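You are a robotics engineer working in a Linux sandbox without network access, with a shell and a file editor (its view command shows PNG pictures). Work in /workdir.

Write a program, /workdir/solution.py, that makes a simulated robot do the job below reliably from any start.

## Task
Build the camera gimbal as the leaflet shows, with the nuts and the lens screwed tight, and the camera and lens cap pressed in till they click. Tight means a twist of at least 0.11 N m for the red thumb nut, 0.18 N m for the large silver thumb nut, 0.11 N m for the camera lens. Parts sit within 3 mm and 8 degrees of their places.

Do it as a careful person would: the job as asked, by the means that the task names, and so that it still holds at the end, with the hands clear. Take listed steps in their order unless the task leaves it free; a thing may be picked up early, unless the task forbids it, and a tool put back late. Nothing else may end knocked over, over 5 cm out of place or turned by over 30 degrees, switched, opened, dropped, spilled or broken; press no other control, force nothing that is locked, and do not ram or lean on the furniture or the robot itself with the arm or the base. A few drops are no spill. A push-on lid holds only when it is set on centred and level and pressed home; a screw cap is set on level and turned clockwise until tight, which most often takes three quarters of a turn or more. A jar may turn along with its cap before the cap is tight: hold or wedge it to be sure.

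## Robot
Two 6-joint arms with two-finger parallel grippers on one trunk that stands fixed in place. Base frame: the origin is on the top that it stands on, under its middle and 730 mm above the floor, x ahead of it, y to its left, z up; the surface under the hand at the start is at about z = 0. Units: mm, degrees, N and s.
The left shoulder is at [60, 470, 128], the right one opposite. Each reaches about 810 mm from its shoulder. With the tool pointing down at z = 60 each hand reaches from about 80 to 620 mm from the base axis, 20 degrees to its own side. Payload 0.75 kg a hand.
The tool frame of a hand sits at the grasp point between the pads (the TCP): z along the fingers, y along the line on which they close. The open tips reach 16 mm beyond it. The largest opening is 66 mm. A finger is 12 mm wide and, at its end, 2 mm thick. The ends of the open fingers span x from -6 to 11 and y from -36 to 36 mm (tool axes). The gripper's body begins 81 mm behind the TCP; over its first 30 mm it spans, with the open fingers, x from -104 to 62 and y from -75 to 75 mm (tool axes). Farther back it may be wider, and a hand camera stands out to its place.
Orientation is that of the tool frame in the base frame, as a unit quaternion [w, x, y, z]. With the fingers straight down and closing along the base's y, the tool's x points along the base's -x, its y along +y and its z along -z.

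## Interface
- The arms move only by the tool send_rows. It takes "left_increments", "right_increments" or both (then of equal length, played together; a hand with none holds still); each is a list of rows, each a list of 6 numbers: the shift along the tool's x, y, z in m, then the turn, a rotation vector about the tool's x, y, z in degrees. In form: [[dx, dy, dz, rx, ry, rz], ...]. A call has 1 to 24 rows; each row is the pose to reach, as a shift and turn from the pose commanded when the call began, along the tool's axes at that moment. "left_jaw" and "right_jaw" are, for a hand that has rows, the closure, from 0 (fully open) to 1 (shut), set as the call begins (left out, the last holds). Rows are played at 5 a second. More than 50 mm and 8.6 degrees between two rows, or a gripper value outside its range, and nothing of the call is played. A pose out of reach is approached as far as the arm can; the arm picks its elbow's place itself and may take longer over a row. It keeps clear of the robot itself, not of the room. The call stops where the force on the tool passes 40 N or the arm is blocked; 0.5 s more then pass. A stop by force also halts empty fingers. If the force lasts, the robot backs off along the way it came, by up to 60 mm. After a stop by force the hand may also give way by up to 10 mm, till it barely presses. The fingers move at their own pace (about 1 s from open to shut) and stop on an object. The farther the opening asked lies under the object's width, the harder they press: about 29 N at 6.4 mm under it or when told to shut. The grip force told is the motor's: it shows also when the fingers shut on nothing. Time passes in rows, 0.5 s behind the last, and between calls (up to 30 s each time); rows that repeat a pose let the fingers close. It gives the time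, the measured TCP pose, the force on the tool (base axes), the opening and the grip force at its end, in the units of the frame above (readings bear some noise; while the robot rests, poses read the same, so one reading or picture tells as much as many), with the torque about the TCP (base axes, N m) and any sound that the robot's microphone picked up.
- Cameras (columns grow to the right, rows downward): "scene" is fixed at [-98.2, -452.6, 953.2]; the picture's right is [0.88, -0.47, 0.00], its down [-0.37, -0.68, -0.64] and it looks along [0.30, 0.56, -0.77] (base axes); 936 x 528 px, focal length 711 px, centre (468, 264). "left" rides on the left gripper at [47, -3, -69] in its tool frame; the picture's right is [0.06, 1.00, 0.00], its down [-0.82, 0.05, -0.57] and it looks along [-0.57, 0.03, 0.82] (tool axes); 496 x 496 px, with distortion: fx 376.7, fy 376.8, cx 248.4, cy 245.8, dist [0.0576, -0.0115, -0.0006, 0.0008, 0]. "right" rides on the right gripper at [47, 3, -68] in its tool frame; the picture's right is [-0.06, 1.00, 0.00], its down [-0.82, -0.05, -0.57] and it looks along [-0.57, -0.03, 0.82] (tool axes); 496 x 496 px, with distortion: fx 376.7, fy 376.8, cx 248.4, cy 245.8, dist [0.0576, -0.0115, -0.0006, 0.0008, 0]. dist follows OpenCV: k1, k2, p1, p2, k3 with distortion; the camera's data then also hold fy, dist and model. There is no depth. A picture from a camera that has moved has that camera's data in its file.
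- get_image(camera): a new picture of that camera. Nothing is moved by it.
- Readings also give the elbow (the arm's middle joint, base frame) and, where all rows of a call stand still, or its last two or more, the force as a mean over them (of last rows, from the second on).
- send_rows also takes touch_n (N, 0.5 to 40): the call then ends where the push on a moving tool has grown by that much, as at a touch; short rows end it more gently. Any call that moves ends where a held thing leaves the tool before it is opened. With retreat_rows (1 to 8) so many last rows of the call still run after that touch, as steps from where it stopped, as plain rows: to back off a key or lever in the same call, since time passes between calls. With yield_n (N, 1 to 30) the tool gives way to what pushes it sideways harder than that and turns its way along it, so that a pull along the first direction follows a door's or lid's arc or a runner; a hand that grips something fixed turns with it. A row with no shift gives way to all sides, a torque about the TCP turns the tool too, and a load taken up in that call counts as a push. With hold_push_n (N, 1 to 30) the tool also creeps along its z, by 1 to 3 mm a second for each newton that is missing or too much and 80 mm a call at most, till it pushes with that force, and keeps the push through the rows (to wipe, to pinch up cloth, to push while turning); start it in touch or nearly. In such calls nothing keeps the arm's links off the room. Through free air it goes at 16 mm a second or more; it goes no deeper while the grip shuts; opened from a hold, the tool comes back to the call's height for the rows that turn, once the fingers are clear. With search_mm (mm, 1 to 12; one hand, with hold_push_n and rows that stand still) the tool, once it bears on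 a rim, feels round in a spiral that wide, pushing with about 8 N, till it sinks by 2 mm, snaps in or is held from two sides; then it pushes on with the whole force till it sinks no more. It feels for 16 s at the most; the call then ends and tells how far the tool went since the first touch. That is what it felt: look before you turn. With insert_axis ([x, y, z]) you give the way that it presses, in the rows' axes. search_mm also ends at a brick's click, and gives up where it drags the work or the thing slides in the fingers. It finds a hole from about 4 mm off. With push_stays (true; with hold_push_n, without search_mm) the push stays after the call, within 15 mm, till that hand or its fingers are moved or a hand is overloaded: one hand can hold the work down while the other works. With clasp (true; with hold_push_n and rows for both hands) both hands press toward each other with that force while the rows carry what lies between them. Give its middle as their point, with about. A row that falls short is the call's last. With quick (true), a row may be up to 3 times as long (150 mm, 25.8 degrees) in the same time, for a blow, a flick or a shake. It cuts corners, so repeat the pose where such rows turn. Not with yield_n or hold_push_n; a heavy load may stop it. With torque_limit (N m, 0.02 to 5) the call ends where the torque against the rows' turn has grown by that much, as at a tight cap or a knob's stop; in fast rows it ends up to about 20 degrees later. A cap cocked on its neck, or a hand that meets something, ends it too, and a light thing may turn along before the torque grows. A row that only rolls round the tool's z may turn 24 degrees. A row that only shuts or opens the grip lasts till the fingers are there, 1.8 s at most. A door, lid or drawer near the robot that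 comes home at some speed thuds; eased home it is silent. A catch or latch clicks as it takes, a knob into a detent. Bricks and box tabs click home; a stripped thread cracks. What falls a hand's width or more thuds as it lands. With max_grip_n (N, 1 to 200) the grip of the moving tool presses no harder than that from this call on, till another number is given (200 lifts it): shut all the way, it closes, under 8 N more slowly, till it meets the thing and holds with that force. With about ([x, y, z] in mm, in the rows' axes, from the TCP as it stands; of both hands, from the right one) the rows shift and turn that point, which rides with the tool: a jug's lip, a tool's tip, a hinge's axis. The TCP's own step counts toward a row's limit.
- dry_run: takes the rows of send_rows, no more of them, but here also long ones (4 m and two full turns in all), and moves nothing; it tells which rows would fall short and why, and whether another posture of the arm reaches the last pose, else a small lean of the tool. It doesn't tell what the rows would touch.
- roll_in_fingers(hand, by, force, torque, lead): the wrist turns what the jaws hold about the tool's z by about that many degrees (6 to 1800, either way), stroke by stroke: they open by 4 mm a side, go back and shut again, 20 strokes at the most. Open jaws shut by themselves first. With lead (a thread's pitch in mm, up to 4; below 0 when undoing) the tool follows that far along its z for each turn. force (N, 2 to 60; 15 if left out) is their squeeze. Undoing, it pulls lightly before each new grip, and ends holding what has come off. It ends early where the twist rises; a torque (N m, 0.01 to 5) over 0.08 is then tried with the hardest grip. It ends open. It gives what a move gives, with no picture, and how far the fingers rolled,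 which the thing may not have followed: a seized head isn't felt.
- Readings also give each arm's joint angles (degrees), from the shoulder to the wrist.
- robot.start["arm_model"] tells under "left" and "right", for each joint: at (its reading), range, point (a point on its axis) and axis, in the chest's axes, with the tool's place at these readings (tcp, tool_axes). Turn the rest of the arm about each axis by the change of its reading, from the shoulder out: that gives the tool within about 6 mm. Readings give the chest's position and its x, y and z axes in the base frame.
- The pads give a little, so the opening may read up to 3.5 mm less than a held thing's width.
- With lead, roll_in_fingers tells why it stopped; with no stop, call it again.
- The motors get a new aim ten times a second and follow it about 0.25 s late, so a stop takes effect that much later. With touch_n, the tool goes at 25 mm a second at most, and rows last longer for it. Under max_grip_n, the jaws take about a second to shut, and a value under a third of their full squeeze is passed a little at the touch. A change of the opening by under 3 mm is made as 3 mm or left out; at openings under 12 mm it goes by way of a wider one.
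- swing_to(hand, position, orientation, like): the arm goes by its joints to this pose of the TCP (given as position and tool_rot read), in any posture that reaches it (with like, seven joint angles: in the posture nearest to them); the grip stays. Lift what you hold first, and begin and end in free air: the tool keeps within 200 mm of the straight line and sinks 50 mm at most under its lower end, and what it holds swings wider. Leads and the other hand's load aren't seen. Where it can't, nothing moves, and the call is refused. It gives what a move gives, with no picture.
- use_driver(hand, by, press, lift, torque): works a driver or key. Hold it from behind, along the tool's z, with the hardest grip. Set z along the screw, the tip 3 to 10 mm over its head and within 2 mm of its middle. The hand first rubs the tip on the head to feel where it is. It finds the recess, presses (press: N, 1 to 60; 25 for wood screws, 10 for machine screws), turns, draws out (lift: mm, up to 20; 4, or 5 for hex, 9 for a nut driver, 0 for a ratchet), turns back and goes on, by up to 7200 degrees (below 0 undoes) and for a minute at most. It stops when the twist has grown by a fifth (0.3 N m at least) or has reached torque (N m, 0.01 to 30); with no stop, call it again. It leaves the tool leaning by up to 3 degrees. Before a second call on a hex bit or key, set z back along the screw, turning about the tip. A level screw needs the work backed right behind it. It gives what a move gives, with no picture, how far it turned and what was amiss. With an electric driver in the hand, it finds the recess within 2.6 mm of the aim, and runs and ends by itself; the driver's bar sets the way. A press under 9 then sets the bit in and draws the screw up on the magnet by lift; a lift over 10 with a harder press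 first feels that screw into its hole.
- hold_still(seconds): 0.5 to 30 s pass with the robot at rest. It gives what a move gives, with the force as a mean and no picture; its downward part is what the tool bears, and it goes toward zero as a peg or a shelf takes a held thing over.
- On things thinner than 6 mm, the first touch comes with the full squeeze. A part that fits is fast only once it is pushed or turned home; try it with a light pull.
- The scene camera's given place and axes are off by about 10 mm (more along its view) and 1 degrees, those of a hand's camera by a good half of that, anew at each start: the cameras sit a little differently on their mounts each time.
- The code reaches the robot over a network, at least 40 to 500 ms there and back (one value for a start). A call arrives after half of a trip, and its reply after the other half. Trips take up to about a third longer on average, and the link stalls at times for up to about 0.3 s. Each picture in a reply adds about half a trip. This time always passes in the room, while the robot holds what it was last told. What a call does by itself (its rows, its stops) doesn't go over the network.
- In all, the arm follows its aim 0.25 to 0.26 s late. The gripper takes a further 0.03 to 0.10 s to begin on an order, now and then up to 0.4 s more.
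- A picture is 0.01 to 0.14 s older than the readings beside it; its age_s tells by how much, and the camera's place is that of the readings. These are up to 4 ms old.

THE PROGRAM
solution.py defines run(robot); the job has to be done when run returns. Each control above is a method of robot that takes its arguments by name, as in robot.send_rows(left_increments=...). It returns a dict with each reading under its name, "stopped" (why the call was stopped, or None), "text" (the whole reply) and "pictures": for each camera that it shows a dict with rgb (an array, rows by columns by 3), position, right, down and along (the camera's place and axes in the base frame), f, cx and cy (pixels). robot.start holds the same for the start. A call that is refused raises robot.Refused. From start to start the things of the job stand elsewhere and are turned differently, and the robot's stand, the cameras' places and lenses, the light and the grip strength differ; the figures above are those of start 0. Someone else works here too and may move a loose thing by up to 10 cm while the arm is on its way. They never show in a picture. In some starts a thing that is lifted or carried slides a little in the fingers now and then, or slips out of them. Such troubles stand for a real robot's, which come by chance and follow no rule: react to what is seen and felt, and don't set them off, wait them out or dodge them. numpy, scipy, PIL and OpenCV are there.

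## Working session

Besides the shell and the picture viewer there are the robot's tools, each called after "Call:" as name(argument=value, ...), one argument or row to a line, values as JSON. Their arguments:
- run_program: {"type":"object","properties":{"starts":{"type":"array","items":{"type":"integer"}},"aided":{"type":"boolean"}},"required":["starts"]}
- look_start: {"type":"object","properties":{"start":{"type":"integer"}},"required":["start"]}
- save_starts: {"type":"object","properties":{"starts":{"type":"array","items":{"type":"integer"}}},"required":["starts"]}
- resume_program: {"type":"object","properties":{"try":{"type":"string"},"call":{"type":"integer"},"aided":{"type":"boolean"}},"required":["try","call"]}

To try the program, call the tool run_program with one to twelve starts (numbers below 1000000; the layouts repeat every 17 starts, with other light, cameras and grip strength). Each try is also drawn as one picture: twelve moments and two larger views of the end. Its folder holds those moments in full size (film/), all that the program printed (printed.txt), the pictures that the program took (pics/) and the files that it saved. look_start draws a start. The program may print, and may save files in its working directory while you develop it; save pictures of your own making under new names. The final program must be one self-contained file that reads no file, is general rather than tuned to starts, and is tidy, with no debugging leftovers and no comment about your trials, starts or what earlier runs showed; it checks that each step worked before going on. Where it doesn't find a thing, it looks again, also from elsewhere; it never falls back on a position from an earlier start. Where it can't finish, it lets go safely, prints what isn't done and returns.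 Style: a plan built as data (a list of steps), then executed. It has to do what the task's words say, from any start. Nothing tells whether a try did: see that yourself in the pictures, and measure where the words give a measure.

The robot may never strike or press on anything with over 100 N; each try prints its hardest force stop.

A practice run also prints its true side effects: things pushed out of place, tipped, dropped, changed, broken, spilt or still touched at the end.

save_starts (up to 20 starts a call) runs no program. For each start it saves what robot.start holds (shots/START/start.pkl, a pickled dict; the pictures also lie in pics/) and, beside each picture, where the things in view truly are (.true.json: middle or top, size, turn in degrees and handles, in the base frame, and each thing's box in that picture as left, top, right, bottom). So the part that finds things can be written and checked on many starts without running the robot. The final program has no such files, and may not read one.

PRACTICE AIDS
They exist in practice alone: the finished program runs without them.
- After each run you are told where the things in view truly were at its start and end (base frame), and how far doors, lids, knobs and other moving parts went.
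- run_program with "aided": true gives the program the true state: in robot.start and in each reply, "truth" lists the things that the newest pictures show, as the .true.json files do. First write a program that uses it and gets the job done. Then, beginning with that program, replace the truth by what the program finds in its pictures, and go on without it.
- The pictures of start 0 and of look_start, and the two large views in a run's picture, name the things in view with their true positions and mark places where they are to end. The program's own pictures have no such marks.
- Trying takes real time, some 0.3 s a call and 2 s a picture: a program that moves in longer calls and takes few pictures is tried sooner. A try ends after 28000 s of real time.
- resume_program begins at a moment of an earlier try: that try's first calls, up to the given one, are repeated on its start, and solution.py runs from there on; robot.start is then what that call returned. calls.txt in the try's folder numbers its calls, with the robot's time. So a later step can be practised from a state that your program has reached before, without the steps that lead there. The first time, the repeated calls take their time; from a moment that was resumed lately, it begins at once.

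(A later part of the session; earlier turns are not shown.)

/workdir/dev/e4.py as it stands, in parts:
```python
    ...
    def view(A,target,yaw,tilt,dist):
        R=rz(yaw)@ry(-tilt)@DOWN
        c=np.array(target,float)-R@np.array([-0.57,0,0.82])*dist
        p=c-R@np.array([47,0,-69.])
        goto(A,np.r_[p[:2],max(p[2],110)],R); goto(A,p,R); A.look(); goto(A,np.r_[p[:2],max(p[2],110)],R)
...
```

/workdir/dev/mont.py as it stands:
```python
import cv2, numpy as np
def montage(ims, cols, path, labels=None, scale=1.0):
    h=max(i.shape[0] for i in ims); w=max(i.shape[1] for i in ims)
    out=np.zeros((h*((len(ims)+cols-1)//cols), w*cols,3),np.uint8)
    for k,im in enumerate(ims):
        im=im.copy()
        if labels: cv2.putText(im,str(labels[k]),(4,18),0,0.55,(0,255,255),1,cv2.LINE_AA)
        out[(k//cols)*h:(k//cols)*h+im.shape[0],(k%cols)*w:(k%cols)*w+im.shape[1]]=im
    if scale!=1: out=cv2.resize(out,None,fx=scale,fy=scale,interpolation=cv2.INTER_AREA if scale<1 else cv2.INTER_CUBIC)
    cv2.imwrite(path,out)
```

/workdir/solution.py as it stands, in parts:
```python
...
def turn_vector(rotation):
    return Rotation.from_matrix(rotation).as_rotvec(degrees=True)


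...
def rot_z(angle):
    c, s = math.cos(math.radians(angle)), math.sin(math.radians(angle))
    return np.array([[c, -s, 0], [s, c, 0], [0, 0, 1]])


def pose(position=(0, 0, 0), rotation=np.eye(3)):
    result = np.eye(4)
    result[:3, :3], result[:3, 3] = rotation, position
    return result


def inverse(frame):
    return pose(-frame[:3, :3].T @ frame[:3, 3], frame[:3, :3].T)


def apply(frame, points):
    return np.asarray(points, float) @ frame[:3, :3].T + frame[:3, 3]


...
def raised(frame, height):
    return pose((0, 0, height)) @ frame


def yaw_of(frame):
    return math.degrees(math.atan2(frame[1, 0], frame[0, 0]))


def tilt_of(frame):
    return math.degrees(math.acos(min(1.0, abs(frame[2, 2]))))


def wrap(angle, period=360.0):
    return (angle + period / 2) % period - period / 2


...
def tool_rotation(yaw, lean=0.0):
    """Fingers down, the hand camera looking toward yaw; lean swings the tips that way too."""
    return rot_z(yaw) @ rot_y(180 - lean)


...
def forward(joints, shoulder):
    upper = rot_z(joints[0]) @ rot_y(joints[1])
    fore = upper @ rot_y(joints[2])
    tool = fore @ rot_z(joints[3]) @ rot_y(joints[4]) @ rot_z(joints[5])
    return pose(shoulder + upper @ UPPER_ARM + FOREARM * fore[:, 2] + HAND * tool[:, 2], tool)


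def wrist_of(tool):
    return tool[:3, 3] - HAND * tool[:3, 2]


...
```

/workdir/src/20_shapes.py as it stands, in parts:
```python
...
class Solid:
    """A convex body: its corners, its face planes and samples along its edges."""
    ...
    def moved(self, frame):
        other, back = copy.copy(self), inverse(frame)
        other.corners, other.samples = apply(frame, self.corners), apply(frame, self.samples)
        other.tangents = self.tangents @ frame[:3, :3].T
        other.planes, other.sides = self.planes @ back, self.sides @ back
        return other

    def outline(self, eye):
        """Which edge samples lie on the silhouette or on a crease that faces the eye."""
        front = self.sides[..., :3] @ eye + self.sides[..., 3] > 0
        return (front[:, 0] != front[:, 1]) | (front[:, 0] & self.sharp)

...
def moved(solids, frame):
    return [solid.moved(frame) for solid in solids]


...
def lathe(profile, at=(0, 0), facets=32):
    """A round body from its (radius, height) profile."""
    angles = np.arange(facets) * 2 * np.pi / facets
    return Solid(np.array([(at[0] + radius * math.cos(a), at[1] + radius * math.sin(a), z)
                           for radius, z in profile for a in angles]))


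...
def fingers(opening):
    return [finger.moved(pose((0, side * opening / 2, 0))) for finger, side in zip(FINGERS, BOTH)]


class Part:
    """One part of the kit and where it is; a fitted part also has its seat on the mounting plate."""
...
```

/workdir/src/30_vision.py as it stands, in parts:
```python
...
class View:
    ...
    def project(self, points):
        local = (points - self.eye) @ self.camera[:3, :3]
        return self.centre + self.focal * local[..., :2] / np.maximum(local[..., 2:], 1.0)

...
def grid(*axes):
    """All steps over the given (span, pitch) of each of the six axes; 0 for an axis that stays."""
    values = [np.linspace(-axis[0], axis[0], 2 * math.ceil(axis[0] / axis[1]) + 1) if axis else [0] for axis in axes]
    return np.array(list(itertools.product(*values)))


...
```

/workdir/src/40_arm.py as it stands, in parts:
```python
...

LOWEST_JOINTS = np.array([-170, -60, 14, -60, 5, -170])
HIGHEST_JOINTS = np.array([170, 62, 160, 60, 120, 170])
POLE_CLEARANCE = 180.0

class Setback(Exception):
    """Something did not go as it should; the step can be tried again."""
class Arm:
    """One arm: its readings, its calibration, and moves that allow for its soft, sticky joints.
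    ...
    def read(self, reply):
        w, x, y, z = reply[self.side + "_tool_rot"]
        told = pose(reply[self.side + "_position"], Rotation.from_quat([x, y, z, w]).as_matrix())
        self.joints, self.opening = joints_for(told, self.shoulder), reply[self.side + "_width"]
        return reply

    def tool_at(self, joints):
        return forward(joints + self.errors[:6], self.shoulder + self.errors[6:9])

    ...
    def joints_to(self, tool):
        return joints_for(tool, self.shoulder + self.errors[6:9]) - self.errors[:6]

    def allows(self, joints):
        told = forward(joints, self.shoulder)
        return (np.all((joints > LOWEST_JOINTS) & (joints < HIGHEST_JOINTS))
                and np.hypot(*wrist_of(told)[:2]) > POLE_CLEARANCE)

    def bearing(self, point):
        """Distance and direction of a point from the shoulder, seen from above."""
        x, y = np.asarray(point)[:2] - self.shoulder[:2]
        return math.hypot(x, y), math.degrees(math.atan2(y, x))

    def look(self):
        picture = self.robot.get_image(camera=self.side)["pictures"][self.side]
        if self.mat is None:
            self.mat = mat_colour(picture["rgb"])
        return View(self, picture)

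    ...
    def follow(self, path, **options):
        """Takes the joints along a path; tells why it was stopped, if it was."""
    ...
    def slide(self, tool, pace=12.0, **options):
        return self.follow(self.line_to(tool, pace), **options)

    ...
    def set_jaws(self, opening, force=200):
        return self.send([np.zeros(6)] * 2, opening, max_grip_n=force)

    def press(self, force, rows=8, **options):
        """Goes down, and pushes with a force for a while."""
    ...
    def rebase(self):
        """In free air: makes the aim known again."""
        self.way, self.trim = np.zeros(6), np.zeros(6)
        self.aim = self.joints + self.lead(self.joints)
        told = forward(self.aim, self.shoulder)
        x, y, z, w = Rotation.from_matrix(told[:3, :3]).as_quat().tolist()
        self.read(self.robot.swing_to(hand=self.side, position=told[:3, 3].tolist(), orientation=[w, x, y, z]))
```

```bash
cd /workdir && cat > src/50_bench.py <<'EOF'


# ---------------------------------------------------------------- keeping clear of things

def cloud_of(kind):
    """Points on a part's edges, about 4 mm apart."""
    points = np.concatenate([solid.samples for solid in kind.solids])
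    return points[np.unique(np.round(points / 4), axis=0, return_index=True)[1]]


CLOUDS = {kind.name: cloud_of(kind) for kind, _ in KIT}
HULLS = {kind.name: Solid(np.concatenate([solid.corners for solid in kind.solids])) for kind, _ in KIT}
POLE = lathe([(58, 0), (58, 420)], facets=16)


class Bench:
    """What stands on the table."""

    def __init__(self):
        self.parts = []
        self.fixtures = [POLE]
        self.clutter = np.zeros((0, 3))

    def obstacles(self, *ignored):
        return np.concatenate([apply(part.frame, CLOUDS[part.kind.name]) for part in self.parts if part not in ignored]
                              + [solid.samples[::2] for solid in self.fixtures] + [self.clutter])

    def gap(self, tool, body, obstacles):
        """The least distance between a body that rides on the tool and the things round it."""
        near = apply(inverse(tool), obstacles[(abs(obstacles - tool[:3, 3]) < 230).all(axis=1)])
        corners = apply(tool, np.concatenate([solid.corners for solid in body]))
        return min([solid.distance(near).min(initial=99) for solid in body]
                   + [solid.distance(corners).min() for solid in self.fixtures])

    def neighbours(self, part):
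        """The solids of the other parts that may hide some of this one."""
        return [solid for other in self.parts if other is not part
                and np.linalg.norm(other.middle - part.middle) < other.kind.radius + part.kind.radius + 50
                for solid in other.solids()]


def body_of(arm, opening=None):
    load = [HULLS[arm.held.kind.name].moved(arm.hold)] if arm.held else []
    return fingers(arm.opening if opening is None else opening) + HOUSING + load


def joint_path(stops):
    """Joint angles in short steps through the stops."""
    path = []
    for start, end in zip(stops, stops[1:]):
        count = int((abs(end - start) / [4, 4, 5, 7, 7, 7.5]).max()) + 1
        path += list(np.linspace(start, end, count + 1)[1:])
    return path


def route(bench, arm, tool):
    """A path to a pose that passes over everything, or None."""
    body, obstacles = body_of(arm), bench.obstacles(arm.held)
    corners = np.concatenate([solid.corners for solid in body])
    ends = arm.tool, tool
    needed = min(20, *[bench.gap(end, body, obstacles) - 2 for end in ends])
    bottoms = [apply(end, corners)[:, 2].min() for end in ends]
    far = np.linalg.norm((ends[0] - ends[1])[:2, 3]) > 60
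    levels = [level for level in (70, 100, 130, 160, 190) if level > min(bottoms)]
    for level, reach in itertools.product([60 * far] + levels, (600, 520, 450)):
        stops = [arm.joints]
        for end, bottom in zip(ends, bottoms):
            distance, direction = arm.bearing(wrist_of(end))
            shift = rot_z(direction) @ [min(0, reach - distance), 0, max(0, level - bottom)]
            stops.append(arm.joints_to(pose(shift) @ end))
        path = joint_path(stops + [arm.joints_to(tool)])
        if all(arm.allows(joints, 8) and bench.gap(arm.tool_at(joints), body, obstacles) >= needed for joints in path[2:]):
            return [joints for joints, last in zip(path, [arm.joints] + path) if abs(joints - last).max() > 0.01]
    return None


def travel(bench, arm, tool, **options):
    path = route(bench, arm, tool)
    if path is None:
        raise Setback(f"no free way for the {arm.side} hand")
    stopped = arm.follow(path, **options)
    if stopped:
        raise Setback(f"the {arm.side} hand was stopped on its way: {stopped}")
EOF
python3 - <<'EOF'
s=open('src/40_arm.py').read()
s=s.replace('''    def allows(self, joints):
        told = forward(joints, self.shoulder)
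        return (np.all((joints > LOWEST_JOINTS) & (joints < HIGHEST_JOINTS))
                and np.hypot(*wrist_of(told)[:2]) > POLE_CLEARANCE)
''','''    def allows(self, joints, slack=0):
        told = forward(joints, self.shoulder)
        return (np.all((joints > LOWEST_JOINTS - slack / 2) & (joints < HIGHEST_JOINTS + slack / 2))
                and np.hypot(*wrist_of(told)[:2]) > POLE_CLEARANCE - slack)
''').replace("LOWEST_JOINTS = np.array([-170, -60, 14, -60, 5, -170])","LOWEST_JOINTS = np.array([-165, -60, 24, -60, 10, -165])").replace("HIGHEST_JOINTS = np.array([170, 62, 160, 60, 120, 170])","HIGHEST_JOINTS = np.array([165, 62, 160, 60, 118, 165])").replace("POLE_CLEARANCE = 180.0","POLE_CLEARANCE = 184.0")
open('src/40_arm.py','w').write(s)
EOF
cat > src/70_handling.py <<'EOF'


# ---------------------------------------------------------------- picking up and putting down

Grasp = namedtuple("Grasp", "grip yaw lean")
GOOD_FIT = 0.4


def grasp_pose(frame, grasp):
    """The tool pose of a grasp on a part at frame. A round part lies on the wrist's roll axis."""
    rotation = tool_rotation(grasp.yaw, grasp.lean)
    tips = TIPS * [0.25 if grasp.grip.yaws is None else 1, 1, 1]
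    return frame @ pose(grasp.grip.tips - rotation @ tips + [0, 0, abs(grasp.lean) / 12], rotation)


def jaw_room(grip):
    return min(FULL_OPENING, grip.width + 18)


def approach_height(part, grasp):
    return max(part.kind.height - grasp.grip.tips[2] + 22, 40)


def choose_grasp(bench, arm, part, leans):
    """The most upright, roomy and comfortable grasp, or None."""
    obstacles, heading = bench.obstacles(part), arm.bearing(part.middle)[1] - yaw_of(part.frame)
    for lean in leans:
        rated = []
        for grip in part.kind.grips:
            body = fingers(jaw_room(grip)) + HOUSING
            for yaw in grip.yaws or heading + np.arange(-150, 151, 15):
                grasp = Grasp(grip, yaw, lean)
                tools = [raised(grasp_pose(part.frame, grasp), rise) for rise in (0, approach_height(part, grasp))]
                if all(arm.allows(arm.joints_to(tool)) for tool in tools):
                    gap = min(bench.gap(tool, body, obstacles) for tool in tools)
                    effort = abs(arm.joints_to(tools[0])[5]) / 30 + arm.bearing(tools[0][:3, 3])[0] / 50
                    rated += [(effort - min(gap, 12), grasp)] * bool(gap > 3)
        if rated:
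            return min(rated, key=lambda entry: entry[0])[1]
    return None


def spot(bench, view, part, doubt=8):
    """Updates where a standing part is from a close view; tells whether it is there."""
    pitch, turned = np.linalg.norm(part.middle - view.eye) / 125, part.kind.period > 0
    steps = grid((doubt, pitch), (doubt, pitch), 0, 0, 0, (doubt, 2) if turned else 0)
    blockers = bench.neighbours(part)
    found = fit(view, part.kind.solids, part.frame, (doubt, doubt, 0.3, 0, 0, doubt * turned), steps, blockers)
    if found.quality < GOOD_FIT or found.samples < 20:
        return False
    part.frame = found.frame
    return True


def check_hold(view, arm):
    """Updates how the part sits in the fingers; tells whether it is still there."""
    part, turned = arm.held, arm.held.kind.period > 0
    pivot = view.tool @ pose(TIPS)
    found = fit(view, part.kind.solids, view.tool @ arm.hold, (1, 0.4, 0.4, 0.5, 1, turned), pivot=pivot)
    if found.quality < GOOD_FIT:
        return False
    arm.hold, part.frame = inverse(view.tool) @ found.frame, found.frame
    return True


def pick_up(bench, arm, part, leans=(0,)):
    grasp = choose_grasp(bench, arm, part, leans)
    if grasp is None:
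        raise Setback(f"no room to take the {part.kind.name}")
    rise = approach_height(part, grasp)
    travel(bench, arm, raised(grasp_pose(part.frame, grasp), rise), opening=jaw_room(grasp.grip))
    if not spot(bench, arm.look(), part):
        raise Setback(f"the {part.kind.name} is not where it was")
    tool = grasp_pose(part.frame, grasp)
    arm.slide(raised(tool, rise - 15))
    if arm.slide(raised(tool, 1), pace=7):
        raise Setback(f"the fingers met something over the {part.kind.name}")
    arm.settle(tool, within=0.8)
    arm.set_jaws(0, grasp.grip.force)
    if not grasp.grip.width - 4.5 < arm.opening < grasp.grip.width + 2.5:
        raise Setback(f"the fingers missed the {part.kind.name}")
    hold = inverse(arm.tool) @ part.frame
    arm.held, arm.hold = part, pose((0, -apply(hold, grasp.grip.tips)[1], 0)) @ hold
    arm.slide(raised(arm.tool, rise))


def let_go(arm, rise):
    """Opens the fingers and draws the hand up."""
    part = arm.held
    part.frame, arm.held = arm.tool @ arm.hold, None
    arm.set_jaws(min(FULL_OPENING, arm.opening + 12))
    arm.slide(raised(arm.tool, rise), pace=9)
    arm.rebase()
EOF
cat > dev/dbg.py <<'EOF'


# ======================= dev only
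import pickle, os, time, json, sys
np.set_printoptions(suppress=True,precision=2,linewidth=220)
class Counter:
    def __init__(s,robot,n=0): s.r=robot; s.start=robot.start; s.Refused=robot.Refused; s.n=n; s.last=robot.start; s.truth=robot.start.get('truth')
    def __getattr__(s,name):
        f=getattr(s.r,name)
        def g(**kw):
            s.n+=1; out=f(**kw)
            if name!='get_image': s.last=out
            elif out.get('truth'): s.truth=out['truth']
            t=[l for l in out['text'].split('\n') if l and not l.startswith(('left','right','chest','clock','truth'))] if name!='get_image' else []
            if t: say('  >',name,{k:v for k,v in kw.items() if 'incr' not in k and k not in('position','orientation')},t)
            return out
        return g
DBG={'robot':None,'n':0}
def say(*a): print(f"[{DBG['robot'].n} {DBG['robot'].last['clock']:.0f}s]",*a,flush=True)
def state(arm,tag=''):
    r=DBG['robot'].last; say(tag,'tcp',arm.tool[:3,3],'tilt %.1f'%tilt_of(arm.tool),'q6 %.0f'%arm.joints[5],'w',arm.opening,'g',r[arm.side+'_grasp_force'],'F',r.get(arm.side+'_mean force',r[arm.side+'_force']),'M',r[arm.side+'_moment'],*(['part',(arm.tool@arm.hold)[:3,3]] if arm.held else []))
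def true(name,near=None):
    T=[t for t in DBG['robot'].truth or [] if name in t['name']]
    if near is not None and T: T=[min(T,key=lambda t:np.linalg.norm(np.array(t['centre'])-near))]
    return [(t['centre'],t['yaw'],t['tilt'],t['foot_top_z']) for t in T]
_fit=fit
def fit(view,solids,frame,spread,steps=None,blockers=(),pivot=None):
    f=_fit(view,solids,frame,spread,steps,blockers,pivot)
    if DBG.get('quiet'): return f
    who=sys._getframe(1).f_code.co_name; n=DBG['robot'].n
    say('  fit',who,'q %.2f n %d'%(f.quality,f.samples),'at',f.frame[:3,3],'moved',f.frame[:3,3]-frame[:3,3],turn_vector(f.frame[:3,:3]@frame[:3,:3].T))
    if DBG.get('im',(0,))[0] is not view: DBG['im']=(view,cv2.resize((255*(view.rgb[:,:,::-1]/255.)**.7).astype(np.uint8),None,fx=2,fy=2,interpolation=cv2.INTER_CUBIC),[0])
    _,im,k=DBG['im']
    for u in view.project(view.outline(moved(solids,f.frame),view.fingers()+list(blockers))[0]): cv2.circle(im,tuple(np.round((u*2+.5)*8).astype(int)),10,[(0,255,255),(255,255,0),(255,0,255),(0,255,0)][k[0]%4],-1,cv2.LINE_AA,3)
    k[0]+=1; os.makedirs('fits',exist_ok=True); cv2.imwrite(f'fits/{n:04d}.jpg',im)
    return f
_settle=Arm.settle
def settle(self,*a,**k):
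    n=DBG['robot'].n; m=_settle(self,*a,**k); say('  settle',DBG['robot'].n-n,m); return m
Arm.settle=settle
def save_state(bench,arms,extra=None):
    idx=lambda p: None if p is None else bench.parts.index(p)
    d=dict(n=DBG['robot'].n,parts=[(p.kind.name,{k:v for k,v in p.__dict__.items() if k!='kind'}) for p in bench.parts],fixtures=[f.corners for f in bench.fixtures],bench={k:v for k,v in bench.__dict__.items() if isinstance(v,np.ndarray)},
      arms=[{k:(idx(v) if k=='held' else v) for k,v in a.__dict__.items() if k!='robot'} for a in arms],extra=extra)
    os.makedirs('ck',exist_ok=True); pickle.dump(d,open(f"ck/{d['n']}.pkl",'wb')); say('CHECKPOINT',extra)
def load_state(path,robot):
    d=pickle.load(open(path,'rb')); robot.n=d['n']; K={k.name:k for k,_ in KIT}; bench=Bench(); bench.__dict__.update(d['bench'])
    bench.fixtures=[Solid(c) for c in d['fixtures']]
    for n,v in d['parts']: p=Part(K[n],None); p.__dict__.update(v); bench.parts.append(p)
    arms=[]
    for v in d['arms']:
        a=Arm.__new__(Arm); a.__dict__.update(v); a.robot=robot; a.held=None if v['held'] is None else bench.parts[v['held']]; arms.append(a)
    return bench,arms,d['extra']
EOF
cat > dev/x0.py <<'EOF'
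CAL0={'left':[-.34,.4,-.18,1.03,-.07,-.42,-.22,-.56,.7,5.36,4.81,-1.84,-.29,.58,-.31],'right':[.77,.26,-.15,-2.53,-.15,.51,-.38,1.67,-.5,-.26,1.83,2.0,.06,-.44,.13]}
def setup0(robot):
    bench=Bench(); arms=[Arm(robot,s) for s in('left','right')]
    for a in arms: a.errors=np.array(CAL0[a.side])
    N={'mounting':BASE,'blue':BLUE,'white':WHITE,'floating':FLOAT,'motor':MOTOR,'yoke':YOKE,'red':RED}
    for t in json.load(open('/workdir/shots/0/pics/000_scene.true.json'))['things']:
        k=[v for n,v in N.items() if n in t['name']][0]; bench.parts.append(Part(k,pose((*t['centre'][:2],0),rot_z(t['yaw']))))
    bench.parts+=[Part(k,pose((x,y,0),rot_z(a))) for k,x,y,a in[(CAMERA,462,-90,86),(LENS,228,-116,0),(CAP,437,-244,0),(SILVER,62,-72,0)]]
    bench.fixtures.append(Solid(np.array([(x,y,z) for y in(-130,290) for x,z in((545,0),(690,280),(760,0))],float)))
    return bench,arms
def first(bench,kind,arm): return min([p for p in bench.parts if p.kind is kind and p.seat is None],key=lambda p:arm.bearing(p.middle)[0])
def base_of(bench): return [p for p in bench.parts if p.kind is BASE][0]
def track(bench,view,arm,on=None):
    base=base_of(bench); stack=[p for p in bench.parts if p.seat is not None]
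    solids=BASE.solids+[s for p in stack for s in moved(p.kind.solids,p.seat)]
    f=fit(view,solids,base.frame,(4,4,.4,.1,.1,4),grid((6,1.2),(6,1.2),0,0,0,(6,1.5)),arm.held.solids() if arm.held else [])
    base.frame=f.frame
    for p in stack: p.frame=base.frame@p.seat
    return f
def over(bench,arm,seat,entry,bias=(0,0),yaw=None,look=25,hover=2.5,second=True):
    """bring held part over its seat"""
    base=base_of(bench); part=arm.held
    if yaw is None: yaw=arm.bearing(apply(base.frame,seat[:3,3]))[1]
    def goal(z):
        F=pose((*bias,0))@base.frame@pose((*seat[:2,3],z),seat[:3,:3]); per=part.kind.period or 1
        return min((F@pose(rotation=rot_z(a))@inverse(arm.hold) for a in range(0,360,per)),key=lambda T:abs(wrap(yaw_of(T)+180-yaw)))
    travel(bench,arm,goal(entry+look))
    v=arm.look(); check_hold(v,arm); track(bench,v,arm)
    pt=arm.hold[:3,3]
    arm.slide(goal(entry+hover+1),pace=6); arm.settle(goal(entry+hover),pt)
    if second:
        v=arm.look(); check_hold(v,arm); track(bench,v,arm); arm.settle(goal(entry+hover),arm.hold[:3,3])
    say('true',true('mounting'),true(part.kind.name.split()[-2] if part.kind.name!='yoke' and ' ' in part.kind.name else 'yoke',part.middle))
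    return goal
def depth(bench,arm): return apply(inverse(base_of(bench).frame),(arm.tool@arm.hold)[:3,3])
def seated(bench,arm,seat):
    p=arm.held; let_go(arm,50); p.seat=seat; p.frame=base_of(bench).frame@seat
    v=arm.look(); track(bench,v,arm); say('true',true('mounting'),true(p.kind.name.split()[-2] if ' ' in p.kind.name else p.kind.name,p.middle))
def relay(bench,arm,part,xy,leans=(0,15,30,-15)):
    pick_up(bench,arm,part,leans); check_hold(arm.look(),arm); state(arm,'held'); say('true',true(part.kind.name.split()[0],part.middle))
    T=min((pose((*xy,0),rot_z(a))@inverse(arm.hold) for a in range(0,360,15)),key=lambda T:abs(arm.joints_to(T)[5])+abs(arm.joints_to(T)[3]))
    travel(bench,arm,raised(T,40)); check_hold(arm.look(),arm); arm.slide(raised(T,4),pace=8); state(arm,'low'); arm.press(2,4); state(arm,'down'); let_go(arm,60)
    spot(bench,arm.look(),part); say('true',true(part.kind.name.split()[0],part.middle))
def park(bench,arm): travel(bench,arm,pose(arm.shoulder*[1,1,0]+[290,0,200],tool_rotation(0)))
EOF
cat > dev/mk.sh <<'EOF'
#!/bin/bash
# usage: dev/mk.sh extra dev files...   (no arguments: the final program)
cd /workdir; cat src/*.py "$@" > solution.py; python3 -m py_compile solution.py
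EOF
cat > dev/e8.py <<'EOF'
def run(robot):
    robot=DBG['robot']=Counter(robot); bench,arms=setup0(robot); L,R=arms
    relay(bench,L,base_of(bench),(230,190)); save_state(bench,arms,'moved')
    for stud,bias in zip(STUDS,(0,.8,1.3,1.8)):
        p=first(bench,BLUE,L); pick_up(bench,L,p,(0,15)); seat=pose((*stud,6))
        for b in (bias,0):
            goal=over(bench,L,seat,47,(b,0)); L.press(2,5); state(L,'pressed'); say('bias',b,'depth',depth(bench,L))
            if depth(bench,L)[2]<43: break
            L.slide(goal(60)); L.rebase()
        L.press(3,16); state(L,'home'); say('depth',depth(bench,L)); seated(bench,L,seat)
    save_state(bench,arms,'blue')
    print('\n'*60)
EOF
dev/mk.sh dev/dbg.py dev/x0.py dev/e8.py
```

```text
(no output)
```

Call:
run_program(
  starts=[0],
  aided=true,
)

```text
start 0: the program ran to its end; ended at 236 s after 154 calls; force stops 0; side effects: none; picture: runs/011_start0/film.png
truly, at the start (base frame, mm): gimbal mounting plate middle [267.0, 248.0, 24.0], turned 96.0 degrees; tall blue damper middle [299.0, 5.0, 8.0], turned 125.0 degrees; short white damper middle [357.0, 322.0, 6.0], turned 93.0 degrees; tall blue damper middle [224.0, -6.0, 8.0], turned -95.0 degrees; short white damper middle [136.0, 360.0, 6.0], turned -109.0 degrees; tall blue damper middle [351.0, -31.0, 8.0], turned 71.0 degrees; short white damper middle [375.0, 134.0, 6.0], turned 172.0 degrees; tall blue damper middle [431.0, 83.0, 8.0], turned 125.0 degrees; short white damper middle [343.0, 415.0, 6.0], turned 126.0 degrees; floating plate middle [462.0, 280.0, 20.0], turned -90.0 degrees; pan motor middle [479.0, 11.0, 10.0], turned -144.0 degrees; gimbal yoke middle [360.0, -121.0, 33.0], turned 138.0 degrees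; red thumb nut middle [300.0, 379.0, 6.0], turned 64.0 degrees; red thumb nut middle [400.0, 28.0, 6.0], turned -59.0 degrees; red thumb nut middle [405.0, -35.0, 6.0], turned 101.0 degrees; red thumb nut middle [468.0, 411.0, 6.0], turned -3.0 degrees
truly, at the end (base frame, mm): gimbal mounting plate middle [228.0, 192.0, 24.0], turned 75.0 degrees; tall blue damper middle [321.0, 195.0, 8.0], turned 144.0 degrees; tall blue damper middle [238.0, 221.0, 15.0], turned -118.0 degrees; short white damper middle [136.0, 360.0, 6.0], turned -109.0 degrees; tall blue damper middle [287.0, 72.0, 9.0], turned 53.0 degrees; short white damper middle [375.0, 134.0, 6.0], turned 172.0 degrees; tall blue damper middle [165.0, 82.0, 9.0], turned -26.0 degrees; short white damper middle [343.0, 415.0, 6.0], turned 126.0 degrees; floating plate middle [462.0, 280.0, 20.0], turned -90.0 degrees; pan motor middle [479.0, 11.0, 10.0], turned -144.0 degrees; gimbal yoke middle [360.0, -121.0, 33.0], turned 138.0 degrees; red thumb nut middle [300.0, 379.0, 6.0], turned 64.0 degrees; red thumb nut middle [400.0, 28.0, 6.0], turned -59.0 degrees; red thumb nut middle [405.0, -35.0, 6.0], turned 101.0 degrees; red thumb nut middle [468.0, 411.0, 6.0], turned -3.0 degrees; large silver thumb nut middle [63.0, -73.0, 7.0], turned -72.0 degrees
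26 191s]   fit track q 0.56 n 276 at [229.43 191.13  -2.38] moved [ 0.35  0.84 -0.87] [ 0.05 -0.05  0.33]
[126 191s] true [([228.0, 192.0, 24.0], 75.0, 0, [0.0, 47.0])] [([165.0, 82.0, 9.0], -26.0, 90, [-3.0, 20.0])]
[128 196s]   fit spot q 0.95 n 96 at [351.13 -31.25   0.25] moved [ 0.13 -0.25  0.25] [ 0. -0. -0.]
[130 200s]   settle 0 [0.01 0.13 1.12]
[134 208s]   fit check_hold q 0.77 n 82 at [253.66 137.57  68.66] moved [ 0.08 -0.17 -0.57] [ 0.3   0.24 -0.  ]
[134 208s]   fit track q 0.80 n 137 at [228.92 191.64  -2.44] moved [-0.51  0.51 -0.06] [ 0.03 -0.03 -0.28]
[135 211s]   settle 0 [-0.16 -0.25  1.16]
[136 211s]   fit check_hold q 0.78 n 82 at [253.27 137.2   47.64] moved [ 0.11 -0.18 -0.41] [0.12 0.13 0.  ]
[136 211s]   fit track q 0.82 n 118 at [229.35 191.48  -2.54] moved [ 0.43 -0.16 -0.1 ] [ 0.03 -0.04 -0.05]
[136 211s]   settle 0 [-0.39 -0.21  0.86]
[136 211s] true [([228.0, 192.0, 24.0], 75.0, 0, [0.0, 47.0])] [([252.0, 138.0, 56.0], 85.0, 0, [48.0, 64.0])]
[137 213s] pressed tcp [253.28 137.03  67.43] tilt 0.2 q6 1 w 16.1 g 13.3 F [-0.36, 0.59, 6.28] M [0.05, 0.04, -0.02] part [253.14 137.27  46.74]
[137 213s] bias 1.8 depth [-45.79 -37.27  49.46]
[141 217s]   fit check_hold q 0.79 n 82 at [251.65 137.53  69.46] moved [ 0.09 -0.15 -0.3 ] [ 0.11  0.13 -0.  ]
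[141 217s]   fit track q 0.81 n 137 at [228.78 191.7   -2.6 ] moved [-0.57  0.22 -0.06] [ 0.03 -0.04  0.19]
[145 223s]   settle 3 [ 0.21 -0.4   0.25]
[146 223s]   fit check_hold q 0.79 n 82 at [251.71 137.18  46.74] moved [ 0.06 -0.1  -0.22] [ 0.1   0.13 -0.  ]
[146 223s]   fit track q 0.84 n 116 at [229.07 191.36  -2.71] moved [ 0.3  -0.35 -0.11] [ 0.03 -0.03 -0.08]
[146 223s]   settle 0 [ 0.08 -0.1   0.16]
[146 223s] true [([228.0, 192.0, 24.0], 75.0, 0, [0.0, 47.0])] [([251.0, 138.0, 56.0], 85.0, 1, [48.0, 64.0])]
[147 225s] pressed tcp [252.16 136.2   67.14] tilt 0.9 q6 0 w 16.1 g 13.0 F [-1.86, 3.02, 2.07] M [0.13, 0.12, 0.02] part [252.34 135.99  45.93]
[147 225s] bias 0 depth [-47.06 -37.03  48.86]
[150 231s] home tcp [253.83 134.35  67.57] tilt 2.0 q6 0 w 16.1 g 13.0 F [0.16, -0.39, 3.88] M [-0.11, -0.05, 0.03] part [254.32 133.91  46.36]
[150 231s] depth [-48.53 -39.49  49.3 ]
[154 236s]   fit track q 0.42 n 203 at [229.07 191.41  -2.71] moved [-0.    0.05 -0.  ] [ 0.02 -0.03  0.09]
[154 236s] true [([228.0, 192.0, 24.0], 75.0, 0, [0.0, 47.0])] [([287.0, 72.0, 9.0], 53.0, 90, [-4.0, 21.0])]
[154 236s] CHECKPOINT blue
```

```bash
cd /workdir && grep -h . runs/011*/printed.txt | cut -c1-230
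```

```text
[2 3s]   fit spot q 0.55 n 137 at [268.98 246.96  -0.47] moved [ 1.98 -1.04 -0.47] [-0.    0.    1.41]
[8 13s]   settle 4 [ 0.49 -0.49 -0.19]
[11 16s]   fit check_hold q 0.61 n 90 at [268.19 246.32  46.33] moved [ 0.51 -0.67 -0.17] [-0.08 -0.23  0.64]
[11 16s] held tcp [299.78 295.85  81.13] tilt 0.2 q6 -5 w 3.8 g 29.0 F [-0.1, 1.0, -4.8] M [0.02, -0.12, -0.02] part [268.19 246.32  46.33]
[11 16s] true [([267.0, 247.0, 69.0], 98.0, 1, [44.0, 94.0])]
[13 19s]   fit check_hold q 0.57 n 90 at [229.57 190.63  39.02] moved [ 0.03 -0.04 -0.06] [ 0.02 -0.05  0.06]
[14 22s] low tcp [276.99 224.26  37.24] tilt 0.3 q6 6 w 3.8 g 29.0 F [0.1, 0.1, -0.9] M [0.12, -0.02, 0.01] part [228.31 191.16   2.58]
[15 23s] down tcp [277.37 224.15  35.94] tilt 0.2 q6 6 w 3.8 g 29.1 F [0.74, -0.01, 0.54] M [0.07, 0.08, -0.01] part [228.75 191.02   1.23]
[19 28s]   fit spot q 0.63 n 143 at [228.78 191.81   0.95] moved [ 0.03  0.78 -0.28] [0.   0.   0.34]
[19 28s] true [([228.0, 192.0, 24.0], 75.0, 0, [0.0, 47.0])]
[19 28s] CHECKPOINT moved
[21 32s]   fit spot q 0.93 n 102 at [223.84  -6.81   0.37] moved [-0.16 -0.81  0.37] [ 0.  0. -0.]
[24 37s]   settle 1 [ 0.49 -0.25  0.96]
[28 45s]   fit check_hold q 0.75 n 83 at [206.51 244.56  73.91] moved [ 0.19 -0.3  -0.35] [ 0.48  0.16 -0.  ]
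[28 45s]   fit track q 0.78 n 372 at [229.44 191.12  -0.43] moved [ 0.66 -0.69 -1.38] [ 0.11  0.09 -0.84]
[30 49s]   settle 1 [0.1  0.19 0.25]
[31 49s]   fit check_hold q 0.76 n 83 at [207.35 245.09  49.21] moved [ 0.08 -0.09 -0.26] [ 0.27  0.03 -0.  ]
[31 49s]   fit track q 0.75 n 299 at [229.58 190.59  -1.11] moved [ 0.14 -0.53 -0.68] [ 0.05  0.07 -0.03]
[32 51s]   settle 1 [-0.14 -0.14 -0.71]
[32 51s] true [([228.0, 192.0, 24.0], 75.0, 0, [0.0, 47.0])] [([206.0, 246.0, 58.0], -83.0, 0, [50.0, 66.0])]
[33 53s] pressed tcp [207.81 243.72  65.37] tilt 0.8 q6 2 w 16.4 g 13.3 F [-0.32, 0.86, 5.56] M [0.17, 0.1, -0.01] part [207.58 243.9   46.5 ]
[33 53s] bias 0 depth [45.55 35.67 47.39]
[37 57s]   fit check_hold q 0.74 n 83 at [207.48 244.25  70.87] moved [-0.01 -0.02 -0.08] [ 0.39  0.08 -0.  ]
[37 57s]   fit track q 0.77 n 373 at [229.65 190.98  -1.72] moved [ 0.07  0.39 -0.61] [0.09 0.05 0.02]
[44 66s]   settle 6 [-0.3   0.4  -0.49]
[45 66s]   fit check_hold q 0.74 n 83 at [207.25 245.11  47.53] moved [ 0.07 -0.01 -0.08] [ 0.14  0.05 -0.  ]
[45 66s]   fit track q 0.75 n 301 at [229.62 190.75  -1.64] moved [-0.03 -0.22  0.08] [-0.02  0.    0.05]
[46 68s]   settle 1 [ 0.13  0.1  -0.53]
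[46 68s] true [([228.0, 192.0, 24.0], 75.0, 0, [0.0, 47.0])] [([206.0, 246.0, 56.0], -82.0, 0, [48.0, 64.0])]
[47 70s] pressed tcp [208.78 242.85  65.24] tilt 1.4 q6 2 w 16.4 g 13.4 F [-1.45, 1.78, 1.31] M [0.14, 0.09, 0.0] part [208.54 242.8   46.21]
[47 70s] bias 0 depth [44.65 34.45 47.56]
[50 77s] home tcp [209.26 242.89  65.48] tilt 2.3 q6 1 w 16.4 g 13.0 F [0.07, -0.33, 2.16] M [0.21, 0.1, 0.05] part [209.37 242.6   46.45]
[50 77s] depth [44.68 33.6  47.81]
[54 82s]   fit track q 0.64 n 468 at [229.15 190.82  -1.79] moved [-0.47  0.07 -0.14] [0.01 0.11 0.09]
[54 82s] true [([228.0, 192.0, 24.0], 75.0, 0, [0.0, 47.0])] [([238.0, 221.0, 15.0], -118.0, 90, [3.0, 26.0])]
[56 87s]   fit spot q 0.91 n 101 at [299.24   4.96   0.32] moved [ 0.24 -0.04  0.32] [ 0.  0. -0.]
[59 92s]   settle 1 [-0.54  0.1  -0.  ]
[63 99s]   fit check_hold q 0.76 n 82 at [277.42 223.73  69.8 ] moved [ 0.42 -0.47 -0.4 ] [-0.02  0.16  0.  ]
[63 99s]   fit track q 0.71 n 161 at [228.93 191.56  -1.23] moved [-0.22  0.74  0.56] [-0.12  0.06 -0.11]
[65 103s]   settle 1 [-0.12  0.16 -0.21]
[66 103s]   fit check_hold q 0.74 n 81 at [277.06 226.34  47.41] moved [ 0.08 -0.11 -0.28] [-0.01  0.3   0.  ]
[66 103s]   fit track q 0.63 n 104 at [229.85 190.23  -1.36] moved [ 0.92 -1.33 -0.14] [-0.01  0.02  1.27]
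[71 110s]   settle 5 [ 0.4  -0.42  0.9 ]
[71 110s] true [([228.0, 192.0, 24.0], 75.0, 0, [0.0, 47.0])] [([276.0, 227.0, 56.0], 135.0, 1, [48.0, 64.0])]
[72 112s] pressed tcp [278.4  224.68  65.29] tilt 0.2 q6 2 w 16.1 g 12.7 F [-0.22, 0.63, 2.63] M [0.08, 0.14, 0.04] part [278.64 224.41  46.33]
[72 112s] bias 0.8 depth [ 45.   -38.52  48.11]
[76 115s]   fit check_hold q 0.75 n 81 at [275.54 225.47  71.18] moved [ 0.06 -0.13 -0.19] [-0.04  0.02  0.  ]
[76 115s]   fit track q 0.66 n 160 at [228.47 191.92  -1.16] moved [-1.38  1.69  0.2 ] [-0.03  0.   -1.16]
[81 122s]   settle 4 [ 0.15 -0.02 -0.16]
[82 122s]   fit check_hold q 0.75 n 81 at [275.98 226.69  47.63] moved [ 0.04 -0.05 -0.13] [0.05 0.08 0.  ]
[82 122s]   fit track q 0.60 n 103 at [229.78 190.33  -1.32] moved [ 1.31 -1.59 -0.16] [-0.01  0.02  1.11]
[86 128s]   settle 4 [ 0.41 -0.24 -0.31]
[86 128s] true [([228.0, 192.0, 24.0], 75.0, 0, [0.0, 47.0])] [([275.0, 228.0, 57.0], 135.0, 1, [49.0, 65.0])]
[87 130s] pressed tcp [277.81 224.37  67.4 ] tilt 0.4 q6 1 w 16.1 g 13.2 F [0.9, -1.03, -1.05] M [0.09, 0.09, 0.02] part [278.24 223.89  48.13]
[87 130s] bias 0 depth [ 44.31 -38.28  49.9 ]
[90 136s] home tcp [277.98 224.96  71.11] tilt 2.1 q6 1 w 16.1 g 13.2 F [0.14, -0.44, 1.32] M [0.09, 0.03, -0.03] part [278.69 223.97  51.87]
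[90 136s] depth [ 44.49 -38.66  53.65]
[94 141s]   fit track q 0.55 n 290 at [228.99 191.07  -2.  ] moved [-0.79  0.75 -0.68] [-0.02  0.05 -1.25]
[94 141s] true [([228.0, 192.0, 24.0], 75.0, 0, [0.0, 47.0])] [([238.0, 221.0, 15.0], -118.0, 90, [3.0, 26.0])]
[96 145s]   fit spot q 0.90 n 101 at [431.63  83.13   0.23] moved [0.63 0.13 0.23] [ 0.  0. -0.]
[99 150s]   settle 1 [-0.15  0.3   0.19]
[103 158s]   fit check_hold q 0.76 n 81 at [185.2  157.38  70.55] moved [-0.21  0.63 -0.67] [ 0.69 -0.04 -0.01]
[103 158s]   fit track q 0.78 n 177 at [229.3  190.89  -1.49] moved [ 0.31 -0.18  0.51] [-0.02 -0.17 -0.27]
[106 163s]   settle 2 [ 0.41 -0.2   0.15]
[107 163s]   fit check_hold q 0.77 n 81 at [184.38 156.01  48.13] moved [ 0.12 -0.18 -0.39] [ 0.21 -0.12 -0.  ]
[107 163s]   fit track q 0.73 n 132 at [229.09 190.25  -1.44] moved [-0.21 -0.64  0.05] [ 0.01 -0.02  0.2 ]
[108 165s]   settle 1 [0.12 0.36 0.83]
[108 165s] true [([228.0, 192.0, 24.0], 75.0, 0, [0.0, 47.0])] [([184.0, 157.0, 56.0], 108.0, 1, [48.0, 64.0])]
[109 167s] pressed tcp [183.86 155.04  66.97] tilt 1.4 q6 2 w 16.1 g 13.9 F [1.29, -2.74, -0.06] M [0.13, 0.03, -0.01] part [183.79 154.49  48.53]
[109 167s] bias 1.3 depth [-46.68  34.42  49.64]
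[113 170s]   fit check_hold q 0.80 n 81 at [183.39 155.37  71.48] moved [ 0.08 -0.14 -0.3 ] [ 0.38  0.03 -0.  ]
[113 170s]   fit track q 0.78 n 189 at [229.17 191.24  -1.29] moved [0.08 1.   0.15] [ 0.02 -0.16  0.12]
[117 176s]   settle 3 [-0.04 -0.5  -0.16]
[118 176s]   fit check_hold q 0.82 n 81 at [182.43 155.85  48.07] moved [ 0.02 -0.1  -0.18] [ 0.09 -0.13  0.  ]
[118 176s]   fit track q 0.77 n 132 at [229.08 190.29  -1.51] moved [-0.08 -0.96 -0.22] [ 0.02  0.01 -0.1 ]
[118 176s]   settle 0 [ 0.11  0.28 -0.12]
[118 176s] true [([228.0, 192.0, 24.0], 75.0, 0, [0.0, 47.0])] [([182.0, 157.0, 57.0], 107.0, 1, [48.0, 65.0])]
[119 179s] pressed tcp [182.37 156.54  64.89] tilt 1.0 q6 2 w 16.1 g 13.3 F [0.49, -0.38, 2.6] M [0.12, 0.04, -0.02] part [182.42 155.85  45.97]
[119 179s] bias 0 depth [-45.7   35.98  47.28]
[122 185s] home tcp [181.71 155.45  65.27] tilt 2.2 q6 3 w 16.1 g 13.2 F [0.15, -0.38, 2.89] M [0.23, 0.07, -0.01] part [181.73 154.32  46.37]
[122 185s] depth [-47.35  36.24  47.68]
[126 191s]   fit track q 0.56 n 276 at [229.43 191.13  -2.38] moved [ 0.35  0.84 -0.87] [ 0.05 -0.05  0.33]
[126 191s] true [([228.0, 192.0, 24.0], 75.0, 0, [0.0, 47.0])] [([165.0, 82.0, 9.0], -26.0, 90, [-3.0, 20.0])]
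[128 196s]   fit spot q 0.95 n 96 at [351.13 -31.25   0.25] moved [ 0.13 -0.25  0.25] [ 0. -0. -0.]
[130 200s]   settle 0 [0.01 0.13 1.12]
[134 208s]   fit check_hold q 0.77 n 82 at [253.66 137.57  68.66] moved [ 0.08 -0.17 -0.57] [ 0.3   0.24 -0.  ]
[134 208s]   fit track q 0.80 n 137 at [228.92 191.64  -2.44] moved [-0.51  0.51 -0.06] [ 0.03 -0.03 -0.28]
[135 211s]   settle 0 [-0.16 -0.25  1.16]
[136 211s]   fit check_hold q 0.78 n 82 at [253.27 137.2   47.64] moved [ 0.11 -0.18 -0.41] [0.12 0.13 0.  ]
[136 211s]   fit track q 0.82 n 118 at [229.35 191.48  -2.54] moved [ 0.43 -0.16 -0.1 ] [ 0.03 -0.04 -0.05]
[136 211s]   settle 0 [-0.39 -0.21  0.86]
[136 211s] true [([228.0, 192.0, 24.0], 75.0, 0, [0.0, 47.0])] [([252.0, 138.0, 56.0], 85.0, 0, [48.0, 64.0])]
[137 213s] pressed tcp [253.28 137.03  67.43] tilt 0.2 q6 1 w 16.1 g 13.3 F [-0.36, 0.59, 6.28] M [0.05, 0.04, -0.02] part [253.14 137.27  46.74]
[137 213s] bias 1.8 depth [-45.79 -37.27  49.46]
[141 217s]   fit check_hold q 0.79 n 82 at [251.65 137.53  69.46] moved [ 0.09 -0.15 -0.3 ] [ 0.11  0.13 -0.  ]
[141 217s]   fit track q 0.81 n 137 at [228.78 191.7   -2.6 ] moved [-0.57  0.22 -0.06] [ 0.03 -0.04  0.19]
[145 223s]   settle 3 [ 0.21 -0.4   0.25]
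[146 223s]   fit check_hold q 0.79 n 82 at [251.71 137.18  46.74] moved [ 0.06 -0.1  -0.22] [ 0.1   0.13 -0.  ]
[146 223s]   fit track q 0.84 n 116 at [229.07 191.36  -2.71] moved [ 0.3  -0.35 -0.11] [ 0.03 -0.03 -0.08]
[146 223s]   settle 0 [ 0.08 -0.1   0.16]
[146 223s] true [([228.0, 192.0, 24.0], 75.0, 0, [0.0, 47.0])] [([251.0, 138.0, 56.0], 85.0, 1, [48.0, 64.0])]
[147 225s] pressed tcp [252.16 136.2   67.14] tilt 0.9 q6 0 w 16.1 g 13.0 F [-1.86, 3.02, 2.07] M [0.13, 0.12, 0.02] part [252.34 135.99  45.93]
[147 225s] bias 0 depth [-47.06 -37.03  48.86]
[150 231s] home tcp [253.83 134.35  67.57] tilt 2.0 q6 0 w 16.1 g 13.0 F [0.16, -0.39, 3.88] M [-0.11, -0.05, 0.03] part [254.32 133.91  46.36]
[150 231s] depth [-48.53 -39.49  49.3 ]
[154 236s]   fit track q 0.42 n 203 at [229.07 191.41  -2.71] moved [-0.    0.05 -0.  ] [ 0.02 -0.03  0.09]
[154 236s] true [([228.0, 192.0, 24.0], 75.0, 0, [0.0, 47.0])] [([287.0, 72.0, 9.0], 53.0, 90, [-4.0, 21.0])]
[154 236s] CHECKPOINT blue
```

```bash
cd /workdir && cat > dev/show.py <<'EOF'
import sys,cv2,glob
from mont import montage
run=glob.glob(f'runs/{sys.argv[1]}*')[0]; cols=int(sys.argv[2]); scale=float(sys.argv[3])
ims=[cv2.imread(f'{run}/fits/{int(n):04d}.jpg') if glob.glob(f'{run}/fits/{int(n):04d}.jpg') else cv2.resize(cv2.imread(glob.glob(f'{run}/pics/{int(n):03d}_*.png')[0]),None,fx=2,fy=2) for n in sys.argv[4:]]
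montage([cv2.resize(i,None,fx=scale,fy=scale,interpolation=cv2.INTER_AREA) for i in ims],cols,'view/a.png',sys.argv[4:])
EOF
python3 dev/show.py 011 3 .6 2 28 31 63 66 107
```

```text
(no output)
```

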